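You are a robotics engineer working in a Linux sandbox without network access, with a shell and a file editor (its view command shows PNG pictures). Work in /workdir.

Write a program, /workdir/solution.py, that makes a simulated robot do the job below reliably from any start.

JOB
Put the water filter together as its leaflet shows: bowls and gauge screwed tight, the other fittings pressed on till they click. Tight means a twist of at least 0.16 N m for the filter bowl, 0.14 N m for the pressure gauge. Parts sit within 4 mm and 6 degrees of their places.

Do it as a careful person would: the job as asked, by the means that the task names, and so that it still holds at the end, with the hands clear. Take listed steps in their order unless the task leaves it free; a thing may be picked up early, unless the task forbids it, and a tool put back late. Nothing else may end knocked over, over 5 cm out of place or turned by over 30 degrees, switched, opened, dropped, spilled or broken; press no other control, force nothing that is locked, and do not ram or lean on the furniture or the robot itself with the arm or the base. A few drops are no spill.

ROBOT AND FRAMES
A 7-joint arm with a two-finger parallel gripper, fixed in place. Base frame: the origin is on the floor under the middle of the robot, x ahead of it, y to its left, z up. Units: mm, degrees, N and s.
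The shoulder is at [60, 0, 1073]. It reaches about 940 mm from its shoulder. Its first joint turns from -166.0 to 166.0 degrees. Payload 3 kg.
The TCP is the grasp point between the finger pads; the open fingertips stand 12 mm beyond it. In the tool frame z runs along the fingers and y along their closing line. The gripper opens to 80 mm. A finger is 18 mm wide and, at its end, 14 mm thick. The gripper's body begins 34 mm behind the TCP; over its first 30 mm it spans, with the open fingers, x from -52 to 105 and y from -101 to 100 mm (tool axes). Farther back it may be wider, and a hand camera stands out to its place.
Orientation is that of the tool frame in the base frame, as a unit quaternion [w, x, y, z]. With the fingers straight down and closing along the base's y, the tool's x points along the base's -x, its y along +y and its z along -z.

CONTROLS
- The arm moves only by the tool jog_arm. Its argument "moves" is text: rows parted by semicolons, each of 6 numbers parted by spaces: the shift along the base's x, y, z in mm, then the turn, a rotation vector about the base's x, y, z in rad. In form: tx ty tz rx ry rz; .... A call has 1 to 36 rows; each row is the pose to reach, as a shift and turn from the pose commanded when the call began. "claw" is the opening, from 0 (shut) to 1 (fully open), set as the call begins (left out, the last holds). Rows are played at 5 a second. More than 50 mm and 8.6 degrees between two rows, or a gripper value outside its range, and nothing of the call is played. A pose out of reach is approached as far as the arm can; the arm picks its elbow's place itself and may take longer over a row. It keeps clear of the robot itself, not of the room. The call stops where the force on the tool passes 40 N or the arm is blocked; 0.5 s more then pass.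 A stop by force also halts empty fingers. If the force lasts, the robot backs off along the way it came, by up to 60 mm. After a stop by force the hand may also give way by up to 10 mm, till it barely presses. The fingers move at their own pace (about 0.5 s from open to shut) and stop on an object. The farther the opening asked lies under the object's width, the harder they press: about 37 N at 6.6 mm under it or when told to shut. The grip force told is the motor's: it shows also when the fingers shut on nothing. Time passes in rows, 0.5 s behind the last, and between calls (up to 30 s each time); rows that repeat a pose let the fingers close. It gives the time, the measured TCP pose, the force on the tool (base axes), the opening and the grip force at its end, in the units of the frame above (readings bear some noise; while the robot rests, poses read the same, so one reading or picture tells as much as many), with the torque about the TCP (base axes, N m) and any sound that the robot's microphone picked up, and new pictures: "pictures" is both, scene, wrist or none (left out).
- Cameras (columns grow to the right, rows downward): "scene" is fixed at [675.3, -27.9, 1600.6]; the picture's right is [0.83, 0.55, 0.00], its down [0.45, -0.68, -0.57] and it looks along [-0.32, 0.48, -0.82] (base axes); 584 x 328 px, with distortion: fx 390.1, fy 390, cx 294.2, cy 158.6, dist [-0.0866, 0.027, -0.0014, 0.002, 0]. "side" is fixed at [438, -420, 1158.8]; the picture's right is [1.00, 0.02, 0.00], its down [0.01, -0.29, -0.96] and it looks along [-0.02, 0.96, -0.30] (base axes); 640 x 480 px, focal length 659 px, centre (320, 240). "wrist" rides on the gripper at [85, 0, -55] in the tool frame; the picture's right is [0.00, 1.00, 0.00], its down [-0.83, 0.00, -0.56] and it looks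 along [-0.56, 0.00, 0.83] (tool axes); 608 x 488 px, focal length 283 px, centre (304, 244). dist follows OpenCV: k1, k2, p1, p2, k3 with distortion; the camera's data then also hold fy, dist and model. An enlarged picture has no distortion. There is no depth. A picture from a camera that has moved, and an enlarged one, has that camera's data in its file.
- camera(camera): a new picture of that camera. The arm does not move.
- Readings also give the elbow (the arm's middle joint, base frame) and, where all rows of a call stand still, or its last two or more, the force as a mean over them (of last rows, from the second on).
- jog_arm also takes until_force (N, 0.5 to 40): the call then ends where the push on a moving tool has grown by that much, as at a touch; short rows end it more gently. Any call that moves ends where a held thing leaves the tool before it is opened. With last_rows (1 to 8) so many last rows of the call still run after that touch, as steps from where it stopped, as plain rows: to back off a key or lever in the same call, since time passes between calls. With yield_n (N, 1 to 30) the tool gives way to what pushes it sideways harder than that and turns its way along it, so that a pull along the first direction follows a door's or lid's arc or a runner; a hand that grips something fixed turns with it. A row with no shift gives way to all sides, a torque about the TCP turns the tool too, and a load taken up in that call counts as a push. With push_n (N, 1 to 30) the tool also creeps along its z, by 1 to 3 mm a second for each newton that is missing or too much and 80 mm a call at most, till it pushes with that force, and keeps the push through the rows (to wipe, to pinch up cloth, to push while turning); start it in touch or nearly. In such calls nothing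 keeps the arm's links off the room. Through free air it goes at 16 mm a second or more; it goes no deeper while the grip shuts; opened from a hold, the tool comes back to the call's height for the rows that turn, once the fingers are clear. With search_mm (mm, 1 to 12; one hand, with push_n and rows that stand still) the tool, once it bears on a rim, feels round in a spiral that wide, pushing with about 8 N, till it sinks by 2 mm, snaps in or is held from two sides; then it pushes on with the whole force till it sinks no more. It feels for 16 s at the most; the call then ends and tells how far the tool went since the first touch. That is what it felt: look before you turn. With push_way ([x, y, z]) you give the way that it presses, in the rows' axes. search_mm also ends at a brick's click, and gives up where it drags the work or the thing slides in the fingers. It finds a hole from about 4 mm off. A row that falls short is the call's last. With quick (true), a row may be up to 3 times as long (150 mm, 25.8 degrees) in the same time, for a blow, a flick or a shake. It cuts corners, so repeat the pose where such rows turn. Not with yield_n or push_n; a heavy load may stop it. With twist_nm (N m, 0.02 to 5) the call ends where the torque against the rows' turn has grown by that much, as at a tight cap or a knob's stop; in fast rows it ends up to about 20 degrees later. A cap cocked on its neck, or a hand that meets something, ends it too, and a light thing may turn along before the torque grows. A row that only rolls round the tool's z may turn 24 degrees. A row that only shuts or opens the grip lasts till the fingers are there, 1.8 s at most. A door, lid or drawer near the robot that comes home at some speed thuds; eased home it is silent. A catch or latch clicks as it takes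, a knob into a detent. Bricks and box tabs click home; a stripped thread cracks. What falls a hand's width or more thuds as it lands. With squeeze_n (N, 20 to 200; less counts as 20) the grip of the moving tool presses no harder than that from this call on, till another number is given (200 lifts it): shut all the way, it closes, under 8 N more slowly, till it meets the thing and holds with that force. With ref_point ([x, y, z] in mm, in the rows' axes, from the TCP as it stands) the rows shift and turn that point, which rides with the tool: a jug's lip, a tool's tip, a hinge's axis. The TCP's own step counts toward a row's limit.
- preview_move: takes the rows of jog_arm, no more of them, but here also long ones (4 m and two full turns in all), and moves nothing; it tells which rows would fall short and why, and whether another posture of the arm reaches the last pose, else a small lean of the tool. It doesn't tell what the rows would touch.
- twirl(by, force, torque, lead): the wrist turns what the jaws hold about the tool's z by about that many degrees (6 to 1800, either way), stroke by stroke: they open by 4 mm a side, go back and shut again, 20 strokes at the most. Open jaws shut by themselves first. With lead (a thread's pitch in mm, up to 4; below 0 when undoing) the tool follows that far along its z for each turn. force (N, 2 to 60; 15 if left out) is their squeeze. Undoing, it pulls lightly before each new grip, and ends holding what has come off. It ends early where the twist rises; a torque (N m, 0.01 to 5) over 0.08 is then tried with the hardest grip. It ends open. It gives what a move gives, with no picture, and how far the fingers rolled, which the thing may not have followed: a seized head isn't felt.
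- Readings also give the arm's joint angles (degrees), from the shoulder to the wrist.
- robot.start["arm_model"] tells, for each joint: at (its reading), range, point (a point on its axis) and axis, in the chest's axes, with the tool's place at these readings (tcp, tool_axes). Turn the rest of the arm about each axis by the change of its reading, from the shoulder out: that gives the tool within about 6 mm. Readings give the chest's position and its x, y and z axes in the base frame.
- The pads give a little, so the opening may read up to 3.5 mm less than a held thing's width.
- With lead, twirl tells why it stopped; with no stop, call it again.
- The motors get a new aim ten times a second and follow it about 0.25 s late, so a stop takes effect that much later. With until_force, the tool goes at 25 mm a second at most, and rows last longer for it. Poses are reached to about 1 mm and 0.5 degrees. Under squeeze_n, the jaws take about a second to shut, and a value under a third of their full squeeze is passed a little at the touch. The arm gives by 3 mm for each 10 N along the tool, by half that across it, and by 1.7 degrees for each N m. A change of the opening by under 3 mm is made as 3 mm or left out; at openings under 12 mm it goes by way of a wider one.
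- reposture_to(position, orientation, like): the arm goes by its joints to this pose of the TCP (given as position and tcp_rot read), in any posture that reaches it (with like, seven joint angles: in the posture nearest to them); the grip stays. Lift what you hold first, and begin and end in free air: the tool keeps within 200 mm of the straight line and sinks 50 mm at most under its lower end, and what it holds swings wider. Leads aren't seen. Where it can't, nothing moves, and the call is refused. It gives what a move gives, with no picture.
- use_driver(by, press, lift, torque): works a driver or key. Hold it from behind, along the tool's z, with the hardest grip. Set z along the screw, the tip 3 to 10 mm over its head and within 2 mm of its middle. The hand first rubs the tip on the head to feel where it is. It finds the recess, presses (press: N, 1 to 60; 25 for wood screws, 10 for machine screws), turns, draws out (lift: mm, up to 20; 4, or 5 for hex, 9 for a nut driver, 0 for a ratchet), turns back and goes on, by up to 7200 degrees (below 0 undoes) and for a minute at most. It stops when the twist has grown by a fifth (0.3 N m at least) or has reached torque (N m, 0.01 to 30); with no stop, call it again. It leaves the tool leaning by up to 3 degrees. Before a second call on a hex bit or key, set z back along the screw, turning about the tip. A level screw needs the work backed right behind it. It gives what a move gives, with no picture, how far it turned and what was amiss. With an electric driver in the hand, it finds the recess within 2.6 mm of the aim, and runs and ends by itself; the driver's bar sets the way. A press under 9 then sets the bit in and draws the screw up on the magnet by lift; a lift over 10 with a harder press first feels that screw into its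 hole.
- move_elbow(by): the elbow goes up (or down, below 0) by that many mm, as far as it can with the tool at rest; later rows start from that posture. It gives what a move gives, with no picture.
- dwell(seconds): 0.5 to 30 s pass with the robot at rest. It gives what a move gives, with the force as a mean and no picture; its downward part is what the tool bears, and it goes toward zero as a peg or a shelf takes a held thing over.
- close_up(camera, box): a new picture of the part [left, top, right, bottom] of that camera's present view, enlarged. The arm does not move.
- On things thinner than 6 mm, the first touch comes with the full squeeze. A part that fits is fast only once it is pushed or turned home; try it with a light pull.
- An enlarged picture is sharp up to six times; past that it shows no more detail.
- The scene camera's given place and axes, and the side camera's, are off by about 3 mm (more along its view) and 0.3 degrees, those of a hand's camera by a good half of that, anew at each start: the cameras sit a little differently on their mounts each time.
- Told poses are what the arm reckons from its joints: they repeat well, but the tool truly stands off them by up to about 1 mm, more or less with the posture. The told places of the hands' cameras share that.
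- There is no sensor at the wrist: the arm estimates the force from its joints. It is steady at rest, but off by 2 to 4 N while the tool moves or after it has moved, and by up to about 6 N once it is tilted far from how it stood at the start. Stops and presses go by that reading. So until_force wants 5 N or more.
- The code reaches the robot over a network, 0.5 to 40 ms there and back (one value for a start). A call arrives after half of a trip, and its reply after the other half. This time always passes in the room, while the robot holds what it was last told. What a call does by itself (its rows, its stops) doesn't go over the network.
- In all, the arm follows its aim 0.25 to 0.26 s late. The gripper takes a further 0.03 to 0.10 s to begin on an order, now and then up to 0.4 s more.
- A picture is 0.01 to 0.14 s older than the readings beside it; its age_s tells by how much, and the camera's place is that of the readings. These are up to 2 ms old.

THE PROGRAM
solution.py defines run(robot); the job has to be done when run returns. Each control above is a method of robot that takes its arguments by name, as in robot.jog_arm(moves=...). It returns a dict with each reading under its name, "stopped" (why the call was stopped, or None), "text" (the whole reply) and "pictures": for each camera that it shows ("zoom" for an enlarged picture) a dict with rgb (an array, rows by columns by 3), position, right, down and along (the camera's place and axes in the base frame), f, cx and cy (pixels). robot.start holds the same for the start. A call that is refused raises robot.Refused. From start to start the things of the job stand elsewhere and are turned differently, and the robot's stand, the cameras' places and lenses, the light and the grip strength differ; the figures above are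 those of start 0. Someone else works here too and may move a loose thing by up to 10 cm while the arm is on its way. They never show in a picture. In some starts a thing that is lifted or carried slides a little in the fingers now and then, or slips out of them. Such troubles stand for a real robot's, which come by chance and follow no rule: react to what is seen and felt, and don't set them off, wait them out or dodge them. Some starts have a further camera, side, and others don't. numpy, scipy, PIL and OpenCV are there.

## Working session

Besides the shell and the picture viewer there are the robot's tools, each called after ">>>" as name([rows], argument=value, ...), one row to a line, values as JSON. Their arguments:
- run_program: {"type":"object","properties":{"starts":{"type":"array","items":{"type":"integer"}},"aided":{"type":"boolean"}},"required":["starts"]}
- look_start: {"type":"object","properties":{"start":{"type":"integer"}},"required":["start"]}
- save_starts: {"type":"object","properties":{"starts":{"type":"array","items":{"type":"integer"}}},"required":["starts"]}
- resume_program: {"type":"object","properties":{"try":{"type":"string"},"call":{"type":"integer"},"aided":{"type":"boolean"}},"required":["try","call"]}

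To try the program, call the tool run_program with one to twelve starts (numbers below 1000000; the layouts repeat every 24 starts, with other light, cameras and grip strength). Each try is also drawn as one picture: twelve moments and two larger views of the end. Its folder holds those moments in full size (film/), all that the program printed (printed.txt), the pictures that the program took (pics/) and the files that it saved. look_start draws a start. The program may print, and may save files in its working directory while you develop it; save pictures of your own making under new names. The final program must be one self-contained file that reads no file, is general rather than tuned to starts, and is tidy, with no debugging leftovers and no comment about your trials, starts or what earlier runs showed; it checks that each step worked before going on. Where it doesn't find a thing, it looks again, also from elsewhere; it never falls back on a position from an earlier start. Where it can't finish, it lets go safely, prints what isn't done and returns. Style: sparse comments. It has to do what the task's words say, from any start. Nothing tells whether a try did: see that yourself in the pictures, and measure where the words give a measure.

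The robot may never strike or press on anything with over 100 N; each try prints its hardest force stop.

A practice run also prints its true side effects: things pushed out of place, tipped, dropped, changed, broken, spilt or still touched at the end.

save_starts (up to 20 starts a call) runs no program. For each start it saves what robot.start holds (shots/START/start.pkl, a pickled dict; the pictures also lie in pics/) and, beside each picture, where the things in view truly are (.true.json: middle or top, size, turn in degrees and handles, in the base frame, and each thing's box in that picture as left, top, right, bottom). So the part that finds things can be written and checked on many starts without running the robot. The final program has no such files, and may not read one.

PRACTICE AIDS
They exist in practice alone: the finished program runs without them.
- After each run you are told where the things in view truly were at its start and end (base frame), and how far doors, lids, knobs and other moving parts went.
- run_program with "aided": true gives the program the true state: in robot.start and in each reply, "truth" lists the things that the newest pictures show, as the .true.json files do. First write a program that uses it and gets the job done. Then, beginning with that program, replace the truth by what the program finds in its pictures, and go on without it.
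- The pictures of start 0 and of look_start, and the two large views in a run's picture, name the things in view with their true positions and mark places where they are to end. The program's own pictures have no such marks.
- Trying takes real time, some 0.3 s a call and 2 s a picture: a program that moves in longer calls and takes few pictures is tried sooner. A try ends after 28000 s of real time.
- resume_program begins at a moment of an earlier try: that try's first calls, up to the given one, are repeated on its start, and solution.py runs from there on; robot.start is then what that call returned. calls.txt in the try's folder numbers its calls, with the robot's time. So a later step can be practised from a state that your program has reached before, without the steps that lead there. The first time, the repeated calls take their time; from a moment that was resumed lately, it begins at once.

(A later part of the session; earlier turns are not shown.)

```bash
cd /workdir && ls && wc -l prog/*.py
```

```text
__pycache__
an.py
bench.py
bench_make.py
build.sh
col.py
dev
geo1.py
geo2.py
h.py
h2.py
hold.py
hs.py
hs2.py
ih.py
inc.py
lay.py
lg.sh
lk.py
m.py
mc.py
mc_make.py
mcv.py
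mk.sh
mont.py
pd.py
pd2.py
pics
prog
prog_v1
prog_v2
prog_v3
ps.py
pt.py
pv.py
pv2.py
resume.py
runs
shots
sl.py
solution.py
src
st.py
start0
sub.py
t1.py
t10.py
t11.py
t12.py
t13.py
t14.py
t15.py
t16.py
t17.py
t18.py
t19.py
t2.py
t20.py
t3.py
t4.py
t5.py
t6.py
t7.py
t8.py
t9.py
tmp
tr.sh
v.sh
vt.py
why.py
wv.py
  153 prog/a_geo.py
  209 prog/b_things.py
  337 prog/c_vision.py
   58 prog/d_arm.py
  202 prog/e_plan.py
  147 prog/f_hand.py
  281 prog/g_world.py
  310 prog/h_job.py
 1697 total
```

```bash
cd /workdir && cat prog/a_*.py prog/b_*.py
```

```text
"""Puts the water filter together, finding everything with the wrist camera.

Lengths are in mm. A pose is a 4x4 matrix; a part's frame lies in the middle of
its open end, with z along its axis.
"""
from contextlib import suppress
from dataclasses import dataclass, field, replace
from functools import cached_property
from itertools import product

import cv2
import numpy as np
from scipy.ndimage import maximum_filter1d
from scipy.spatial.transform import Rotation, Slerp

TABLE = 730.0
X, Y, Z = np.eye(3)
inv = np.linalg.inv
norm = np.linalg.norm


class Trouble(Exception):
    """Something went otherwise than planned."""


class FellShort(Trouble):
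    """The arm's joints didn't allow a move."""


# ---------------------------------------------------------------- geometry

def unit(v):
    return v / (norm(v, axis=-1, keepdims=True) + 1e-12)


def rotation(vector):
    return Rotation.from_rotvec(vector).as_matrix()


def rotvec(R):
    return Rotation.from_matrix(R).as_rotvec()


def pose(R, p):
    R, p = np.asarray(R, float), np.asarray(p, float)
    T = np.zeros(np.broadcast_shapes(R.shape[:-2], p.shape[:-1]) + (4, 4))
    T[..., :3, :3], T[..., :3, 3], T[..., 3, 3] = R, p, 1
    return T


def shift(x=0.0, y=0.0, z=0.0):
    return pose(np.eye(3), np.stack(np.broadcast_arrays(x, y, z), -1))


def turn(axis, degrees):
    return pose(rotation(np.radians(degrees)[..., None] * axis), np.zeros(3))


def apply(T, points):
    return np.asarray(points, float) @ np.swapaxes(T[..., :3, :3], -1, -2) + (
        T[:3, 3] if T.ndim == 2 else T[..., None, :3, 3])


def angle(a, b):
    return np.degrees(np.arccos(np.clip(np.sum(unit(a) * unit(b), -1), -1, 1)))


def heading(v):
    return np.degrees(np.arctan2(v[1], v[0]))


def apart(A, B):
    """The distance and the angle between poses."""
    return (norm(A[..., :3, 3] - B[..., :3, 3], axis=-1),
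            np.degrees(norm(rotvec(A[..., :3, :3] @ np.swapaxes(B[..., :3, :3], -1, -2)), axis=-1)))


def tool_pose(reading):
    w, x, y, z = reading["tcp_rot"]
    return pose(Rotation.from_quat([x, y, z, w]).as_matrix(), reading["position"])


DOWN = turn(Y, 180)


@dataclass(eq=False)
class Solid:
    """A box, or a cylinder along its z."""
    frame: np.ndarray
    half: np.ndarray
    is_round: bool = False
    colour: str = None
    rims: bool = True

    def moved(self, T):
        return Solid(T @ self.frame, self.half, self.is_round, self.colour, self.rims)

    def entry(self, origins, ways):
        """How far along each ray the solid begins; inf for a miss."""
        R = inv(self.frame[:3, :3]).T
        o, d = (origins - self.frame[:3, 3]) @ R / self.half, ways @ R / self.half + 1e-12
        o, d = np.broadcast_arrays(o, d)
        near, far = (-np.sign(d) - o) / d, (np.sign(d) - o) / d
        if self.is_round:
            a, b, c = ((u[..., :2] * v[..., :2]).sum(-1) for u, v in ((d, d), (o, d), (o, o)))
            square = b * b - a * (c - 1)
            root = np.sqrt(np.abs(square)) * np.sign(square)
            near[..., :2], far[..., :2] = ((-b - root) / a)[..., None], ((-b + root) / a)[..., None]
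        near, far = near.max(-1), far.min(-1)
        return np.where((near < far) & (far > 0), near, np.inf)

    def surface(self, step):
        sides = [np.linspace(-1, 1, int(2 * h / step) + 2) for h in self.half]
        grid = np.stack(np.meshgrid(*sides), -1).reshape(-1, 3)
        grid = grid[np.abs(grid).max(1) > 0.999]
        if self.is_round:
            grid[:, :2] = unit(grid[:, :2]) * np.abs(grid[:, :2]).max(1, keepdims=True)
        return apply(self.frame, grid * self.half)


def rod(radius, start, end, colour=None, rims=True):
    start, end = np.array(start, float), np.array(end, float)
    z = unit(end - start)
    x = unit(np.cross(z, X if abs(z[1]) > 0.9 else Y))
    frame = pose(np.stack([x, np.cross(z, x), z], 1), (start + end) / 2)
    return Solid(frame, np.array([radius, radius, norm(end - start) / 2]), True, colour, rims)


def post(radius, low, high, colour=None, x=0, y=0):
    return rod(radius, (x, y, low), (x, y, high), colour)


def block(low, high):
    low, high = np.array(low, float), np.array(high, float)
    return Solid(shift(*(low + high) / 2), np.abs(high - low) / 2)


def skin(solids, step):
    """Points on the outside of the solids."""
    points = np.concatenate([solid.surface(step) for solid in solids])
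    for solid in solids:
        depth = solid.half * ([0.7, 0.7, 1] if solid.is_round else 1) - np.abs(apply(inv(solid.frame), points))
        points = points[depth.min(1) < 1]
    return points[np.unique(np.round(points / step * 2), axis=0, return_index=True)[1]]


def border(block_, colour):
    """The edges of a block's top, each as start, end, outward way and the colour inside."""
    corners = apply(block_.frame, block_.half * [(-1, -1, 1), (1, -1, 1), (1, 1, 1), (-1, 1, 1)])
    return [(a, b, unit(np.cross(b - a, block_.frame[:3, 2])), colour)
            for a, b in zip(corners, np.roll(corners, -1, 0))]


# ---------------------------------------------------------------- the things

@dataclass(eq=False)
class Kind:
    """A thing's shape. It is spotted by its marks, foremost the first, or by `upright` ones if it has such."""
    name: str
    marks: list
    details: list = field(default_factory=list)
    rests: list = field(default_factory=lambda: [UPRIGHT])
    edges: list = field(default_factory=list)
    count: int = 1
    is_round: bool = False
    reversible: bool = False
    slack: float = 3.0
    sure: float = 0.5
    headings: int = 24
    grips: list = field(default_factory=list)
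    upright: list = None

    @property
    def solids(self):
        return self.marks + self.details

    def looks(self, T):
        """The marks and the details as they show in this pose."""
        return (self.upright, []) if self.upright and T[2, 2] > 0.9 else (self.marks, self.details)

    @cached_property
    def middle(self):
        spans = [apply(solid.frame, [-solid.half, solid.half]) for solid in self.solids]
        return (np.min(spans, (0, 1)) + np.max(spans, (0, 1))) / 2

    @property
    def is_squat(self):
        return self.middle[2] < 20

    @cached_property
    def skin(self):
        return skin(self.solids, 8)

    @cached_property
    def perches(self):
        """Poses at rest on top of other things."""
        lifts = (16, 32, 48, 60, 95, 132, 160) if self.is_squat else (16, 32, 48)
        return [shift(z=lift) @ rest for rest in self.rests for lift in lifts]

    @cached_property
    def tumbles(self):
        """Poses at any tilt, as when leaning on other things."""
        tilts = range(0, 91 if self.reversible else 181, 30 if self.is_squat or not self.is_round else 15)
        tilted = [turn(Y, tilt) @ turn(Z, spin) for tilt in tilts
                  for spin in ((0,) if self.is_round or tilt % 180 == 0 else (0, 90, 180, 270))]
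        return [shift(z=lift - apply(T, self.skin)[:, 2].min()) @ T for T in tilted for lift in (0, 16, 32, 48)]

    @cached_property
    def symmetries(self):
        if not self.is_round:
            return UPRIGHT[None]
        spins = turn(Z, np.arange(24) * 15)
        flip = shift(*2 * self.middle) @ DOWN
        return np.concatenate([spins, flip @ spins]) if self.reversible else spins


@dataclass(eq=False)
class Grip:
    """A spot to close the fingers on, along the frame's y. They may close by `give` under its width."""
    frame: np.ndarray
    width: float
    cost: float = 0.0
    exact: bool = True
    give: float = 6.0


@dataclass(eq=False)
class Thing:
    kind: Kind
    pose: np.ndarray
    seat: "Seat" = None
    turned: float = 0.0
    doubts: int = 0

    @property
    def solids(self):
        return [solid.moved(self.pose) for solid in self.kind.solids]

    @property
    def middle(self):
        return apply(self.pose, self.kind.middle)

    def trouble(self, what):
        self.doubts += 1
        return Trouble(f"the {self.kind.name} {what}")


UPRIGHT = np.eye(4)


def round_part(name, radius, height, marks, details, levels, count=1, reversible=False):
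    rests = [UPRIGHT, shift(z=radius) @ turn(Y, 90)] + [shift(z=height) @ DOWN] * (not reversible)
    grips = [Grip(shift(z=level), 2 * radius, 0.4 * rank) for rank, level in enumerate(levels)]
    return Kind(name, marks, details, rests, count=count, is_round=True, reversible=reversible, grips=grips)


def cartridge(name, colour):
    return round_part(name, 19, 95, [post(19, 0, 95, colour)], [], (79, 85, 68, 48), reversible=True)


def fitting(name, radius, height, colour):
    details = [post(radius - 1.5, height - 1.5, height, colour), BORE]
    return round_part(name, radius, height, [post(radius, 0, height - 1.5, colour)], details,
                      (height - 8, height - 11, 5))


BORE = post(6.5, -0.2, 0.2, "dark")
SEAL = round_part("seal", 15, 12, [post(15, 0, 12, "red")], [], (11.5, 13.5, 6), count=3, reversible=True)
SEDIMENT = cartridge("sediment cartridge", "white")
CARBON = cartridge("carbon cartridge", "black")
CERAMIC = cartridge("ceramic cartridge", "orange")
BOWL = round_part("filter bowl", 28.5, 132, [post(29, 0, 18, "blue"), post(28.2, 18, 132, "clear")], [],
                  (119, 124, 105, 66, 30, 10), count=3)
BOWL.upright = [post(28.2, 131, 132, "clear"), post(29, 0, 18, "bluish"), post(28.2, 18, 131)]
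GAUGE = round_part("pressure gauge", 15, 28, [post(13, 27.8, 28.3, "white"), post(15, 0, 24, "black")],
                   [post(15.1, 24, 26.5), BORE], (17, 21, 14, 6))
KNOB = fitting("tap knob", 15, 24, "green")
CAP = fitting("drain cap", 11, 20, "red")
ELBOW = Kind("inlet elbow", [post(12, 0, 30.5, "blue"), rod(5, (11, 0, 24), (26, 0, 24), "blue")],
             [post(10.5, 30.5, 32, "blue")],
             [shift(z=12) @ turn(Y, 17) @ turn(X, side) for side in (90, -90)] + [UPRIGHT],
             grips=[Grip(turn(Z, skew) @ shift(7, 0, 21) @ turn(Z, side), 38, exact=not skew)
                    for skew in (0, 17, -17) for side in (90, -90)]
             + [Grip(shift(z=16) @ turn(X, side) @ turn(Z, flip), 32, 0.5, exact=False)
                for side in (90, -90) for flip in (0, 180)])
ARCH = [(0, 0, 115), (3.4, 0, 128), (12.5, 0, 137), (25, 0, 140.5),
        (40, 0, 140.5), (52.5, 0, 137), (61.6, 0, 128), (65, 0, 115)]
SPOUT = Kind("spout",
             [post(12, 27.5, 28.5, "steel")] + [rod(5.2, a, b, "steel", rims=False) for a, b in zip(ARCH, ARCH[1:])],
             [post(12, 0, 27.5, "mirror"), rod(5.2, (0, 0, 28.5), ARCH[0], "mirror", rims=False),
              rod(5.2, ARCH[-1], (65, 0, 96), "mirror", rims=False)],
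             [shift(z=11.5)] + [shift(z=12) @ turn(X, side) for side in (93, -93)],
             headings=72,
             grips=[Grip(shift(x, 0, level) @ turn(Z, way + side), 10.4, exact=not way)
                    for x, level, way in ((4, 125, 0), (0, 60, 90)) for side in (0, 180)])
HOLDER = Kind("spout holder", [], [block((-30, -33, 0), (85, 33, 11)), post(6, 11, 25)])

DECK, NECK, FRONT_ROW, BACK_ROW = 32.0, 48.0, -42.0, 26.0
STUBS = {"green": 52, "red": 0, "blue": -104, "black": -52, "white": 104}
POSTS = {"white": -85, "black": 0, "orange": 85}
BASE = Kind("filter base",
            [post(16.4, DECK, DECK + 0.5, colour, x, FRONT_ROW) for colour, x in STUBS.items()]
            + [post(24.25, DECK, NECK - 1.5, "white", x, BACK_ROW) for x in POSTS.values()],
            [post(6.2, DECK, DECK + 14, None, x, FRONT_ROW) for x in STUBS.values()]
            + [post(6.5, DECK, 80, None, x, BACK_ROW) for x in POSTS.values()]
            + [block((-127, -67, 0), (127, 67, DECK))],
            edges=[edge for colour, x in POSTS.items()
                   for edge in border(block((x - 20, -16.2, DECK), (x + 20, -7.2, DECK + 0.5)), colour)],
            slack=6, sure=0.45, headings=90,
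            grips=[Grip(shift(0, BACK_ROW, NECK - 1) @ turn(Z, side), 48.5) for side in (0, 180)])


@dataclass(eq=False)
class Seat:
    """A part's place on the base. It meets its post `lead_in` above that, its thread `thread` above."""
    kind: Kind
    place: np.ndarray
    lead_in: float
    thread: float = 0.0
    turns: float = 0.0
    clicks: bool = False


def front_seat(kind, colour, heading=0, **how):
    return Seat(kind, shift(STUBS[colour], FRONT_ROW, DECK) @ turn(Z, heading), 14, **how)


STEPS = [
    [Seat(SEAL, shift(x, BACK_ROW, NECK), 32) for x in POSTS.values()],
    [Seat(kind, shift(x, BACK_ROW, NECK + 12), 20) for kind, x in zip((SEDIMENT, CARBON, CERAMIC), POSTS.values())],
    [Seat(BOWL, shift(x, BACK_ROW, DECK), 16, thread=8, turns=2) for x in sorted(POSTS.values(), key=abs)],
    [front_seat(GAUGE, "black", thread=6, turns=3)],
    [front_seat(CAP, "red", clicks=True)],
    [front_seat(KNOB, "green", clicks=True), front_seat(ELBOW, "blue", 180, clicks=True)],
    [front_seat(SPOUT, "white", clicks=True)],
]
SEATS = [seat for step in STEPS for seat in step]
PARTS = [CERAMIC, SEDIMENT, CARBON, BOWL, SEAL, KNOB, CAP, ELBOW, GAUGE, SPOUT]

LEAN = shift(z=5) @ turn(X, 61)
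LEAFLET = Kind("leaflet", [Solid(LEAN @ shift(195, 12, -1), np.array([10, 10, 1]), colour="white")],
               [block((-210, 0, -3), (210, 297, 0)).moved(LEAN), block((-210, 20, 0), (210, 193, 25))],
               edges=[edge for k, edge in enumerate(border(block((-210, 0, -3), (210, 90, 0)).moved(LEAN), "white"))
                      if k != 2],
               count=2, slack=7, sure=0.65, headings=180)
LIDS = [Kind("jar lid", [post(27.5, 0, 16, colour)], count=8, is_round=True) for colour in ("red", "yellow")]


def fingers(opening):
    """Solids that cover the two fingers, in the tool's frame."""
    pad = block((-9, 0, -7), (9, 14, 12))
    shank = block((-10.5, -7, -12), (10.5, 7, 10)).moved(shift(y=13, z=-13) @ turn(X, 35))
    root = block((-11, 8, -34), (11, 27, -18))
    return [solid.moved(turn(Z, side) @ shift(y=opening / 2)) for side in (0, 180) for solid in (pad, shank, root)]


HAND = [block((-21, -102, -55), (21, 102, -34)), block((-26, -102, -78), (26, 102, -55)),
        block((-31, -96, -105), (31, 96, -78)), block((-52, -17, -82), (-29, 17, -40)),
        block((-15, -15, -12), (15, 15, 12)).moved(shift(93, 0, -66) @ turn(Y, -34)),
        rod(7, (30, 0, -93), (84, 0, -71)), post(45, -165, -105), block((-40, -90, -146), (40, -30, -106))]
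```

```bash
cd /workdir && cat prog/c_*.py
```

```text
# ---------------------------------------------------------------- vision

# Bounds on log(red/green), log(blue/green) and the brightest channel.
COLOURS = {
    "red": ((0.66, 2.5), (-0.42, 0.2), (30, 999)),
    "orange": ((0.32, 0.72), (-1.0, -0.44), (65, 999)),
    "yellow": ((0.0, 0.36), (-2.5, -0.7), (80, 999)),
    "green": ((-2.0, -0.35), (-1.0, -0.15), (25, 999)),
    "blue": ((-1.2, -0.17), (0.24, 1.3), (30, 999)),
    "bluish": ((-1.2, 0.2), (0.12, 1.3), (30, 999)),
    "black": ((-0.12, 0.12), (-0.1, 0.2), (1, 95)),
    "white": ((-0.08, 0.09), (-0.12, 0.08), (125, 999)),
    "steel": ((-0.1, 0.1), (-0.1, 0.14), (55, 999)),
    "clear": ((-0.25, 0.11), (-0.1, 0.3), (50, 999)),
    "pad": ((-0.15, 0.15), (-0.15, 0.2), (1, 100)),
    "dark": ((-3, 3), (-3, 3), (1, 45)),
    "mirror": ((-3, 3), (-3, 3), (1, 999)),
}
RESTING = (30, 30, 0.001, 0.001, 0.001, 30)
PERCHED = (30, 30, 3, 0.001, 0.001, 30)
TUMBLED = (30, 30, 10, 20, 20, 30)


def shades(rgb):
    logs = np.log(rgb + 4)
    return np.stack([logs[..., 0] - logs[..., 1], logs[..., 2] - logs[..., 1], 0.4 * logs.max(-1)], -1)


def limits(colour):
    red, blue, bright = COLOURS[colour]
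    return np.array([red, blue, 0.4 * np.log(np.add(bright, 4))], np.float32).T


def likeness(shade, bounds):
    beyond = np.maximum(bounds[..., 0, :] - shade, shade - bounds[..., 1, :]).max(-1)
    return np.clip(1 - beyond / 0.1, 0, 1)


class View:
    """A picture, with its camera and the fingers that stand in it."""

    def __init__(self, picture, tool, opening, offset, gain):
        self.rgb = cv2.GaussianBlur(np.asarray(picture["rgb"], np.float32) * np.float32(gain), (0, 0), 0.6)
        self.axes = np.array([picture["right"], picture["down"], picture["along"]], float)
        self.eye = np.array(picture["position"], float) + tool[:3, :3] @ offset
        self.f, self.centre = picture["f"], np.array([picture["cx"], picture["cy"]]) - 0.5
        self.size = np.array(self.rgb.shape[1::-1])
        self.tool = tool
        self.fingers = [Solid(tool @ s.frame, s.half + 1.5) for s in fingers(opening)]

    def project(self, points):
        local = (points - self.eye) @ self.axes.T
        depth = np.maximum(local[..., 2], 1)
        return self.centre + self.f * local[..., :2] / depth[..., None], depth

    def rays(self, pixels):
        return unit((pixels - self.centre) / self.f @ self.axes[:2] + self.axes[2])

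    def within(self, pixels):
        return ((pixels > 3) & (pixels < self.size - 4)).all(-1)

    def sample(self, pixels):
        flat = np.clip(pixels, -1, self.size).astype(np.float32).reshape(-1, 2)
        rows = np.resize(flat, (len(flat) // 1000 + 1, 1000, 2))
        rgb = cv2.remap(self.rgb, rows, None, cv2.INTER_LINEAR, borderMode=cv2.BORDER_REPLICATE)
        return rgb.reshape(-1, 3)[:len(flat)].reshape(pixels.shape[:-1] + (3,))


def outline(solids, edges, poses, eye, n):
    """Points on the outline as seen from the eye, their outward ways, lengths and colours."""
    eye = apply(inv(poses), eye[None])
    steps = (np.arange(n) + 0.5) / n * 2 - 1
    pieces = []
    for solid in solids:
        if not (solid.colour and solid.is_round):
            continue
        radius, _, half = solid.half
        axis, middle = solid.frame[:3, 2], solid.frame[:3, 3]
        height = ((eye - middle) @ axis)[..., None]
        aside = eye - middle - height * axis + 1e-6 * solid.frame[:3, 0]
        front = unit(aside)
        side = np.cross(axis, front)
        limb = np.arccos(np.minimum(1, radius / norm(aside, axis=-1, keepdims=True)))
        for end in (-1, 1):
            out = np.cos(limb) * front + end * np.sin(limb) * side
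            if half > 1:
                pieces.append((middle + radius * out + half * steps[:, None] * axis, axis, out,
                               2 * half / n * (limb > 0), solid.colour))
            if solid.rims:
                facing = end * height > half
                arc = np.where(facing, np.pi - limb, limb)
                around = arc * steps[:, None] + np.pi * facing
                out = np.cos(around) * front + np.sin(around) * side
                along = np.cross(axis, out)
                point = middle + radius * out + end * half * axis
                away = radius * out + end * half * axis
                pieces.append((point, along, away, 2 * arc * radius / n, solid.colour))
    for start, end, out, colour in edges:
        pieces.append(((start + end) / 2 + steps[:, None] * (end - start) / 2, unit(end - start), out,
                       norm(end - start) / n, colour))
    points, along, out, length = (
        np.concatenate([np.broadcast_to(piece[k], (len(poses), n, 3)) for piece in pieces], 1) for k in range(4))
    across = np.cross(along, unit(points - eye))
    length = length[..., 0] * norm(across, axis=-1)
    across = unit(across) * np.sign((across * out).sum(-1, keepdims=True))
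    colours = np.repeat([piece[4] for piece in pieces], n)
    return apply(poses, points), across @ poses[:, :3, :3].transpose(0, 2, 1), length, colours


def bounds_of(colours):
    names, index = np.unique(colours, return_inverse=True)
    return np.array([limits(name) for name in names])[index]


def agreement(view, points, outward, bounds, slack):
    """How well each point lies between the thing's colour and another, from 0 to 1."""
    inner, outer = (shades(view.sample(view.project(points + side * slack * outward)[0])) for side in (-1, 1))
    contrast = np.minimum(1, norm(inner - outer, axis=-1) / 0.16)
    return likeness(inner, bounds) * contrast * (1 - 0.35 * likeness(outer, bounds))


def seen_outline(kind, T, view, others, n=20):
    """The part of the outline that nothing hides and that has no like colour behind it."""
    solids = sum(kind.looks(T), [])
    points, outward, length, colours = outline(solids, kind.edges, T[None], view.eye, n)
    points, outward, length = points[0], outward[0], length[0]
    pixels, depth = view.project(points)
    seen = view.within(pixels) & (length > 1e-3)
    aside = outward * np.maximum(0.8, 1.5 * depth / view.f)[:, None]
    rays = np.stack([points, points + aside, points - aside]) - view.eye
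    own = [solid.moved(T) for solid in solids]
    for solid in own + others:
        middle = solid.frame[:3, 3] - view.eye
        if norm(np.cross(unit(rays[1]), middle), axis=1).min() < norm(solid.half) + 3:
            entry = solid.entry(view.eye, rays)
            seen &= entry[0] > 1 - (1.2 if solid in own else 2.5) / depth
            if solid not in own:
                seen &= (entry[1] > 1 - 3 / depth) & ((entry[2] == np.inf) | (colours != solid.colour))
            seen &= (entry[1] == np.inf) | (colours != solid.colour)
    return points[seen], outward[seen], length[seen], colours[seen]


def find_edges(view, points, outward, colours, reach):
    """For each point the plane through the eye and the nearest fitting edge, and its weight."""
    pixels, depth = view.project(points)
    rays = unit(points - view.eye)
    along = unit(view.project(points + 0.1 * np.cross(rays, outward))[0] - pixels)
    normal = along[:, ::-1] * [1, -1]
    normal *= np.sign((normal * (view.project(points + 0.1 * outward)[0] - pixels)).sum(1, keepdims=True))
    spread = np.maximum(reach * view.f / depth, 1.5)[:, None]
    span = int(min(1.6 * spread.max(), 60)) + 4
    steps = np.arange(-span, span + 1)
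    profile = view.sample(pixels[:, None] + steps[:, None] * normal[:, None])
    like = likeness(shades(profile), bounds_of(colours)[:, None])
    change = norm(profile[:, 3:-1] - profile[:, 1:-3], axis=-1) / (profile[:, 2:-2].max(-1) + 40)
    slope = norm(profile[:, 3:-1] - profile[:, 1:-3], axis=-1)
    merit = np.minimum(change, 0.15 + 0.2 * change) * (0.1 + like[:, :-4]) * (1 - 0.6 * like[:, 4:])
    merit[:, 1:-1] *= (slope[:, 1:-1] >= slope[:, :-2]) & (slope[:, 1:-1] >= slope[:, 2:])
    merit *= np.exp(-(steps[2:-2] / spread) ** 2)
    best = merit[:, 1:-1].argmax(1) + 1
    rows = np.arange(len(best))
    before, at, after = (slope[rows, best + k] for k in (-1, 0, 1))
    offset = steps[best + 2] + np.clip(0.5 * (after - before) / (2 * at - before - after + 1e-6), -0.5, 0.5)
    found = pixels + offset[:, None] * normal
    planes = unit(np.cross(view.rays(found), view.rays(found + along)))
    return planes, np.minimum(1, merit[rows, best] / 0.1)


def fit(kind, T, views, others, reach, spread=RESTING, frame=None):
    """Moves the pose onto the edges in the views, by about `spread` (mm, degrees) in `frame`."""
    if frame is None:
        frame = shift(*Thing(kind, T).middle)
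    stiffness = np.diag(1 / (np.array(spread) * np.repeat([1, np.pi / 180], 3)) ** 2)
    local, move = inv(frame) @ T, np.zeros(6)
    stiffness[3:, 3:] += 1e6 * kind.is_round * np.outer(local[:3, 2], local[:3, 2])
    for scale in (1, 0.6, 0.3, 0.15):
        data = []
        for view in views:
            points, outward, length, colours = seen_outline(kind, T, view, others + view.fingers)
            if len(points):
                planes, weight = find_edges(view, points, outward, colours, reach * scale)
                pixel = view.project(points)[1] / view.f
                data.append((apply(inv(T), points), planes @ frame[:3, :3], planes @ (view.eye - frame[:3, 3]),
                             pixel, weight * np.minimum(1, length / pixel / 3)))
        if not data:
            break
        points, planes, level, pixel, weight = map(np.concatenate, zip(*data))
        for _ in range(4):
            arms = apply(pose(rotation(move[3:]), np.zeros(3)) @ local, points)
            miss = level - ((arms + move[:3]) * planes).sum(1)
            J = np.hstack([planes, np.cross(arms, planes)])
            trust = weight / (1 + (miss / np.maximum(0.6 * pixel, reach * scale / 3)) ** 2) / (0.8 * pixel) ** 2
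            move += np.linalg.solve(J.T * trust @ J + stiffness, J.T @ (trust * miss) - stiffness @ move)
        T = frame @ pose(rotation(move[3:]), move[:3]) @ local
    return T


def judge(kind, T, views, others):
    """How well the views bear the pose out (0 to 1), and the length and the share of outline that they show."""
    good = total = share = 0.0
    for view in views:
        points, outward, length, colours = seen_outline(kind, T, view, others + view.fingers)
        if len(points):
            slack = np.maximum(1.2, 1.6 * view.project(points)[1] / view.f)[:, None]
            good += length @ agreement(view, points, outward, bounds_of(colours), slack)
            total += length.sum()
            share += length.sum() / outline(sum(kind.looks(T), []), kind.edges, T[None], view.eye, 4)[2].sum()
    return good / (total + 10), total, share


def best_fit(kind, starts, views, others, *how):
    """The best of the fits from several starts, and its score."""
    fits = [fit(kind, T, views, others, *how) for T in starts]
    return max(((T, judge(kind, T, views, others)[0]) for T in fits), key=lambda entry: entry[1])


def rough_scores(kind, poses, view, n):
    """How well the view shows the marks in each pose, by n points on each piece of outline."""
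    scores = []
    for batch in np.array_split(poses, len(poses) // 4000 + 1):
        points, outward, length, colours = outline(kind.looks(poses[0])[0], kind.edges, batch, view.eye, n)
        good = agreement(view, points, outward, bounds_of(colours), kind.slack)
        shown = length * view.within(view.project(points)[0])
        scores.append((good * shown).sum(1) / np.maximum(shown.sum(1), 0.6 * length.sum(1)))
    return np.concatenate(scores)


def guesses(kind, rest, view, others, region):
    """Likely poses of a thing that rests this way, from the patches of its colour."""
    marks = kind.looks(rest)[0]
    anchor = apply(rest, marks[0].frame[:3, 3])
    level = TABLE + anchor[2]
    pixel = max(view.eye[2] - level, 60) / view.f
    like = likeness(shades(view.rgb), limits(marks[0].colour))
    near, wide = (cv2.GaussianBlur(like, (0, 0), min(30, k * marks[0].half[0] / pixel)) for k in (0.6, 1.8))
    stands_out = near - 0.8 * wide
    step = max(1, round(kind.slack / pixel))
    pixels = np.argwhere(near[::step, ::step] > 0.015)[:, ::-1] * step
    pixels = pixels[np.argsort(-stands_out[pixels[:, 1], pixels[:, 0]])]
    rays = view.rays(pixels)
    distance = (level - view.eye[2]) / np.minimum(rays[:, 2], -1e-3)
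    spots = view.eye + rays * distance[:, None]
    free = region(spots[:, :2])
    for solid in others + view.fingers:
        if solid.colour != "clear":
            free[free] = solid.entry(view.eye, rays[free]) > distance[free] + 3
    count = 1 if kind.is_round and abs(rest[2, 2]) > 0.9 else kind.headings
    spots = spots[free][:max(8000, 30000 // count)]
    turned = turn(Z, np.arange(count) * 360 / count) @ shift(*-anchor) @ rest
    alike = apply(turned, [mark.frame[:3, 3] for mark in marks if mark.colour == marks[0].colour])
    pixels = np.clip(view.project(spots[:, None, None] + alike)[0].round(), 0, view.size - 1).astype(int)
    merit = stands_out[pixels[..., 1], pixels[..., 0]]
    merit = merit[..., 0] + merit.mean(-1)
    spot, way = np.unravel_index(np.argsort(-merit, None)[:max(30000, 1000 * count)], merit.shape)
    poses = shift(*spots[spot].T) @ turned[way]
    for n, keep in ((2, 1500), (8, 300)):
        if len(poses):
            poses = poses[np.argsort(-rough_scores(kind, poses, view, n))[:keep]]
    return poses


def overlaps(thing, others):
    """Whether the thing would stand inside another. It may stand on a block or around a post."""
    core = np.array([apply(s.frame, [(0, 0, -0.6 * s.half[2]), (0, 0, 0), (0, 0, 0.6 * s.half[2])])
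                     for s in thing.solids[:2]]).reshape(-1, 3)
    grow = min(thing.kind.solids[0].half[0], 15) / 2
    sizes = (0.8 * s.half + grow if s.colour and s.half[2] > 1 else s.half * (not s.is_round) for s in others)
    return any((np.abs(apply(inv(s.frame), core)) < size).all(1).any() for s, size in zip(others, sizes))


def candidates(kind, rests, count, views, others, region):
    """The likeliest distinct poses for each way of resting, with their rough scores in the two best views."""
    for rest in rests:
        poses = np.concatenate([guesses(kind, rest, view, others, region) for view in views])
        if not len(poses):
            continue
        scores = np.sort([rough_scores(kind, poses, view, 8) for view in views], 0)[-2:].mean(0)
        middles = apply(poses, kind.middle[None])[:, 0]
        for _ in range(count):
            if scores.max() > 0.15:
                best = scores.argmax()
                yield poses[best], scores[best]
                alike = np.trace(poses[:, :3, :3] @ poses[best, :3, :3].T, axis1=1, axis2=2) > 2.5
                scores[alike & (norm(middles - middles[best], axis=1) < 4 * kind.slack)] = 0


def detect(kind, count, views, others, region, hints=(), thorough=False):
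    """Up to `count` things of a kind that the views show in a region of the table, the surest first."""
    starts = [(T, RESTING, 0) for T in hints]
    starts += [(T, RESTING, 0) for T, _ in candidates(kind, kind.rests, count + 3, views, others, region)]
    for rests, spread, handicap in ((kind.perches, PERCHED, 0.05), (kind.tumbles, TUMBLED, 0.12)) * thorough:
        odd = sorted(candidates(kind, rests, 2, views, others, region), key=lambda entry: -entry[1])
        starts += [(T, spread, handicap) for T, _ in odd[:len(rests)]]
    least, rated = kind.sure - 0.1 * (thorough or len(hints) > 0), []
    for start, spread, handicap in starts:
        T = fit(kind, start, views, others, 2 * kind.slack, spread)
        if max(apart(T, start)) > 2:
            T = fit(kind, T, views, others, 2 * kind.slack, spread)
        score, length, _ = judge(kind, T, views, others)
        if score - handicap > least and apply(T, kind.skin)[:, 2].min() > TABLE - 4:
            rated.append(((score - handicap - 0.3) * length, Thing(kind, T)))
    found = []
    for _, thing in sorted(rated, key=lambda entry: -entry[0]):
        if len(found) < count and not overlaps(thing, others + [s for t in found for s in t.solids]):
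            found.append(thing)
    return found


def neck_gain(views, base):
    """The gains that give the base's white necks their usual shade."""
    spots = apply(base.pose, [(x + 15 * np.cos(a), BACK_ROW + 15 * np.sin(a), NECK)
                              for x in POSTS.values() for a in np.arange(12) * np.pi / 6])
    pixels = [view.project(spots)[0] for view in views]
    whites = np.concatenate([view.sample(p)[view.within(p)] for view, p in zip(views, pixels)])
    return np.array([190, 188, 180]) / np.percentile(whites, 60, axis=0)


def white_gain(view, opening):
    """The gains that make the fingers' white a neutral grey."""
    spots = [(8.7, side * (opening / 2 + 12), z) for side in (-1, 1) for z in np.arange(-3, 6)]
    return 165 / np.median(view.sample(view.project(apply(view.tool, spots))[0]), 0)


def camera_offset(view, opening):
    """How far the camera stands off its told place (tool axes), from the edges of the pads."""
    lines = [((8.7, 9.5, -5), (8.7, 9.5, 6), Y), ((-7, 8.2, -6.2), (7, 8.2, -6.2), Y),
             ((8.7, 1.5, 9.3), (8.7, 7, 9.3), Z), ((-8.7, 1.5, -6.2), (-8.7, 7, -6.2), -X)]
    edges = [((np.array(a) + Y * opening / 2) * mirror, (np.array(b) + Y * opening / 2) * mirror, out * mirror, "pad")
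             for a, b, out in lines for mirror in ((1, 1, 1), (1, -1, 1))]
    pads = Kind("pads", [], edges=edges)
    view.fingers = []
    T = view.tool
    for reach in (4, 1):
        T = fit(pads, T, [view], [], reach, (10, 10, 10, 0.01, 0.01, 0.01), T)
    return (inv(T) @ view.tool)[:3, 3], judge(pads, T, [view], [])[0]
```

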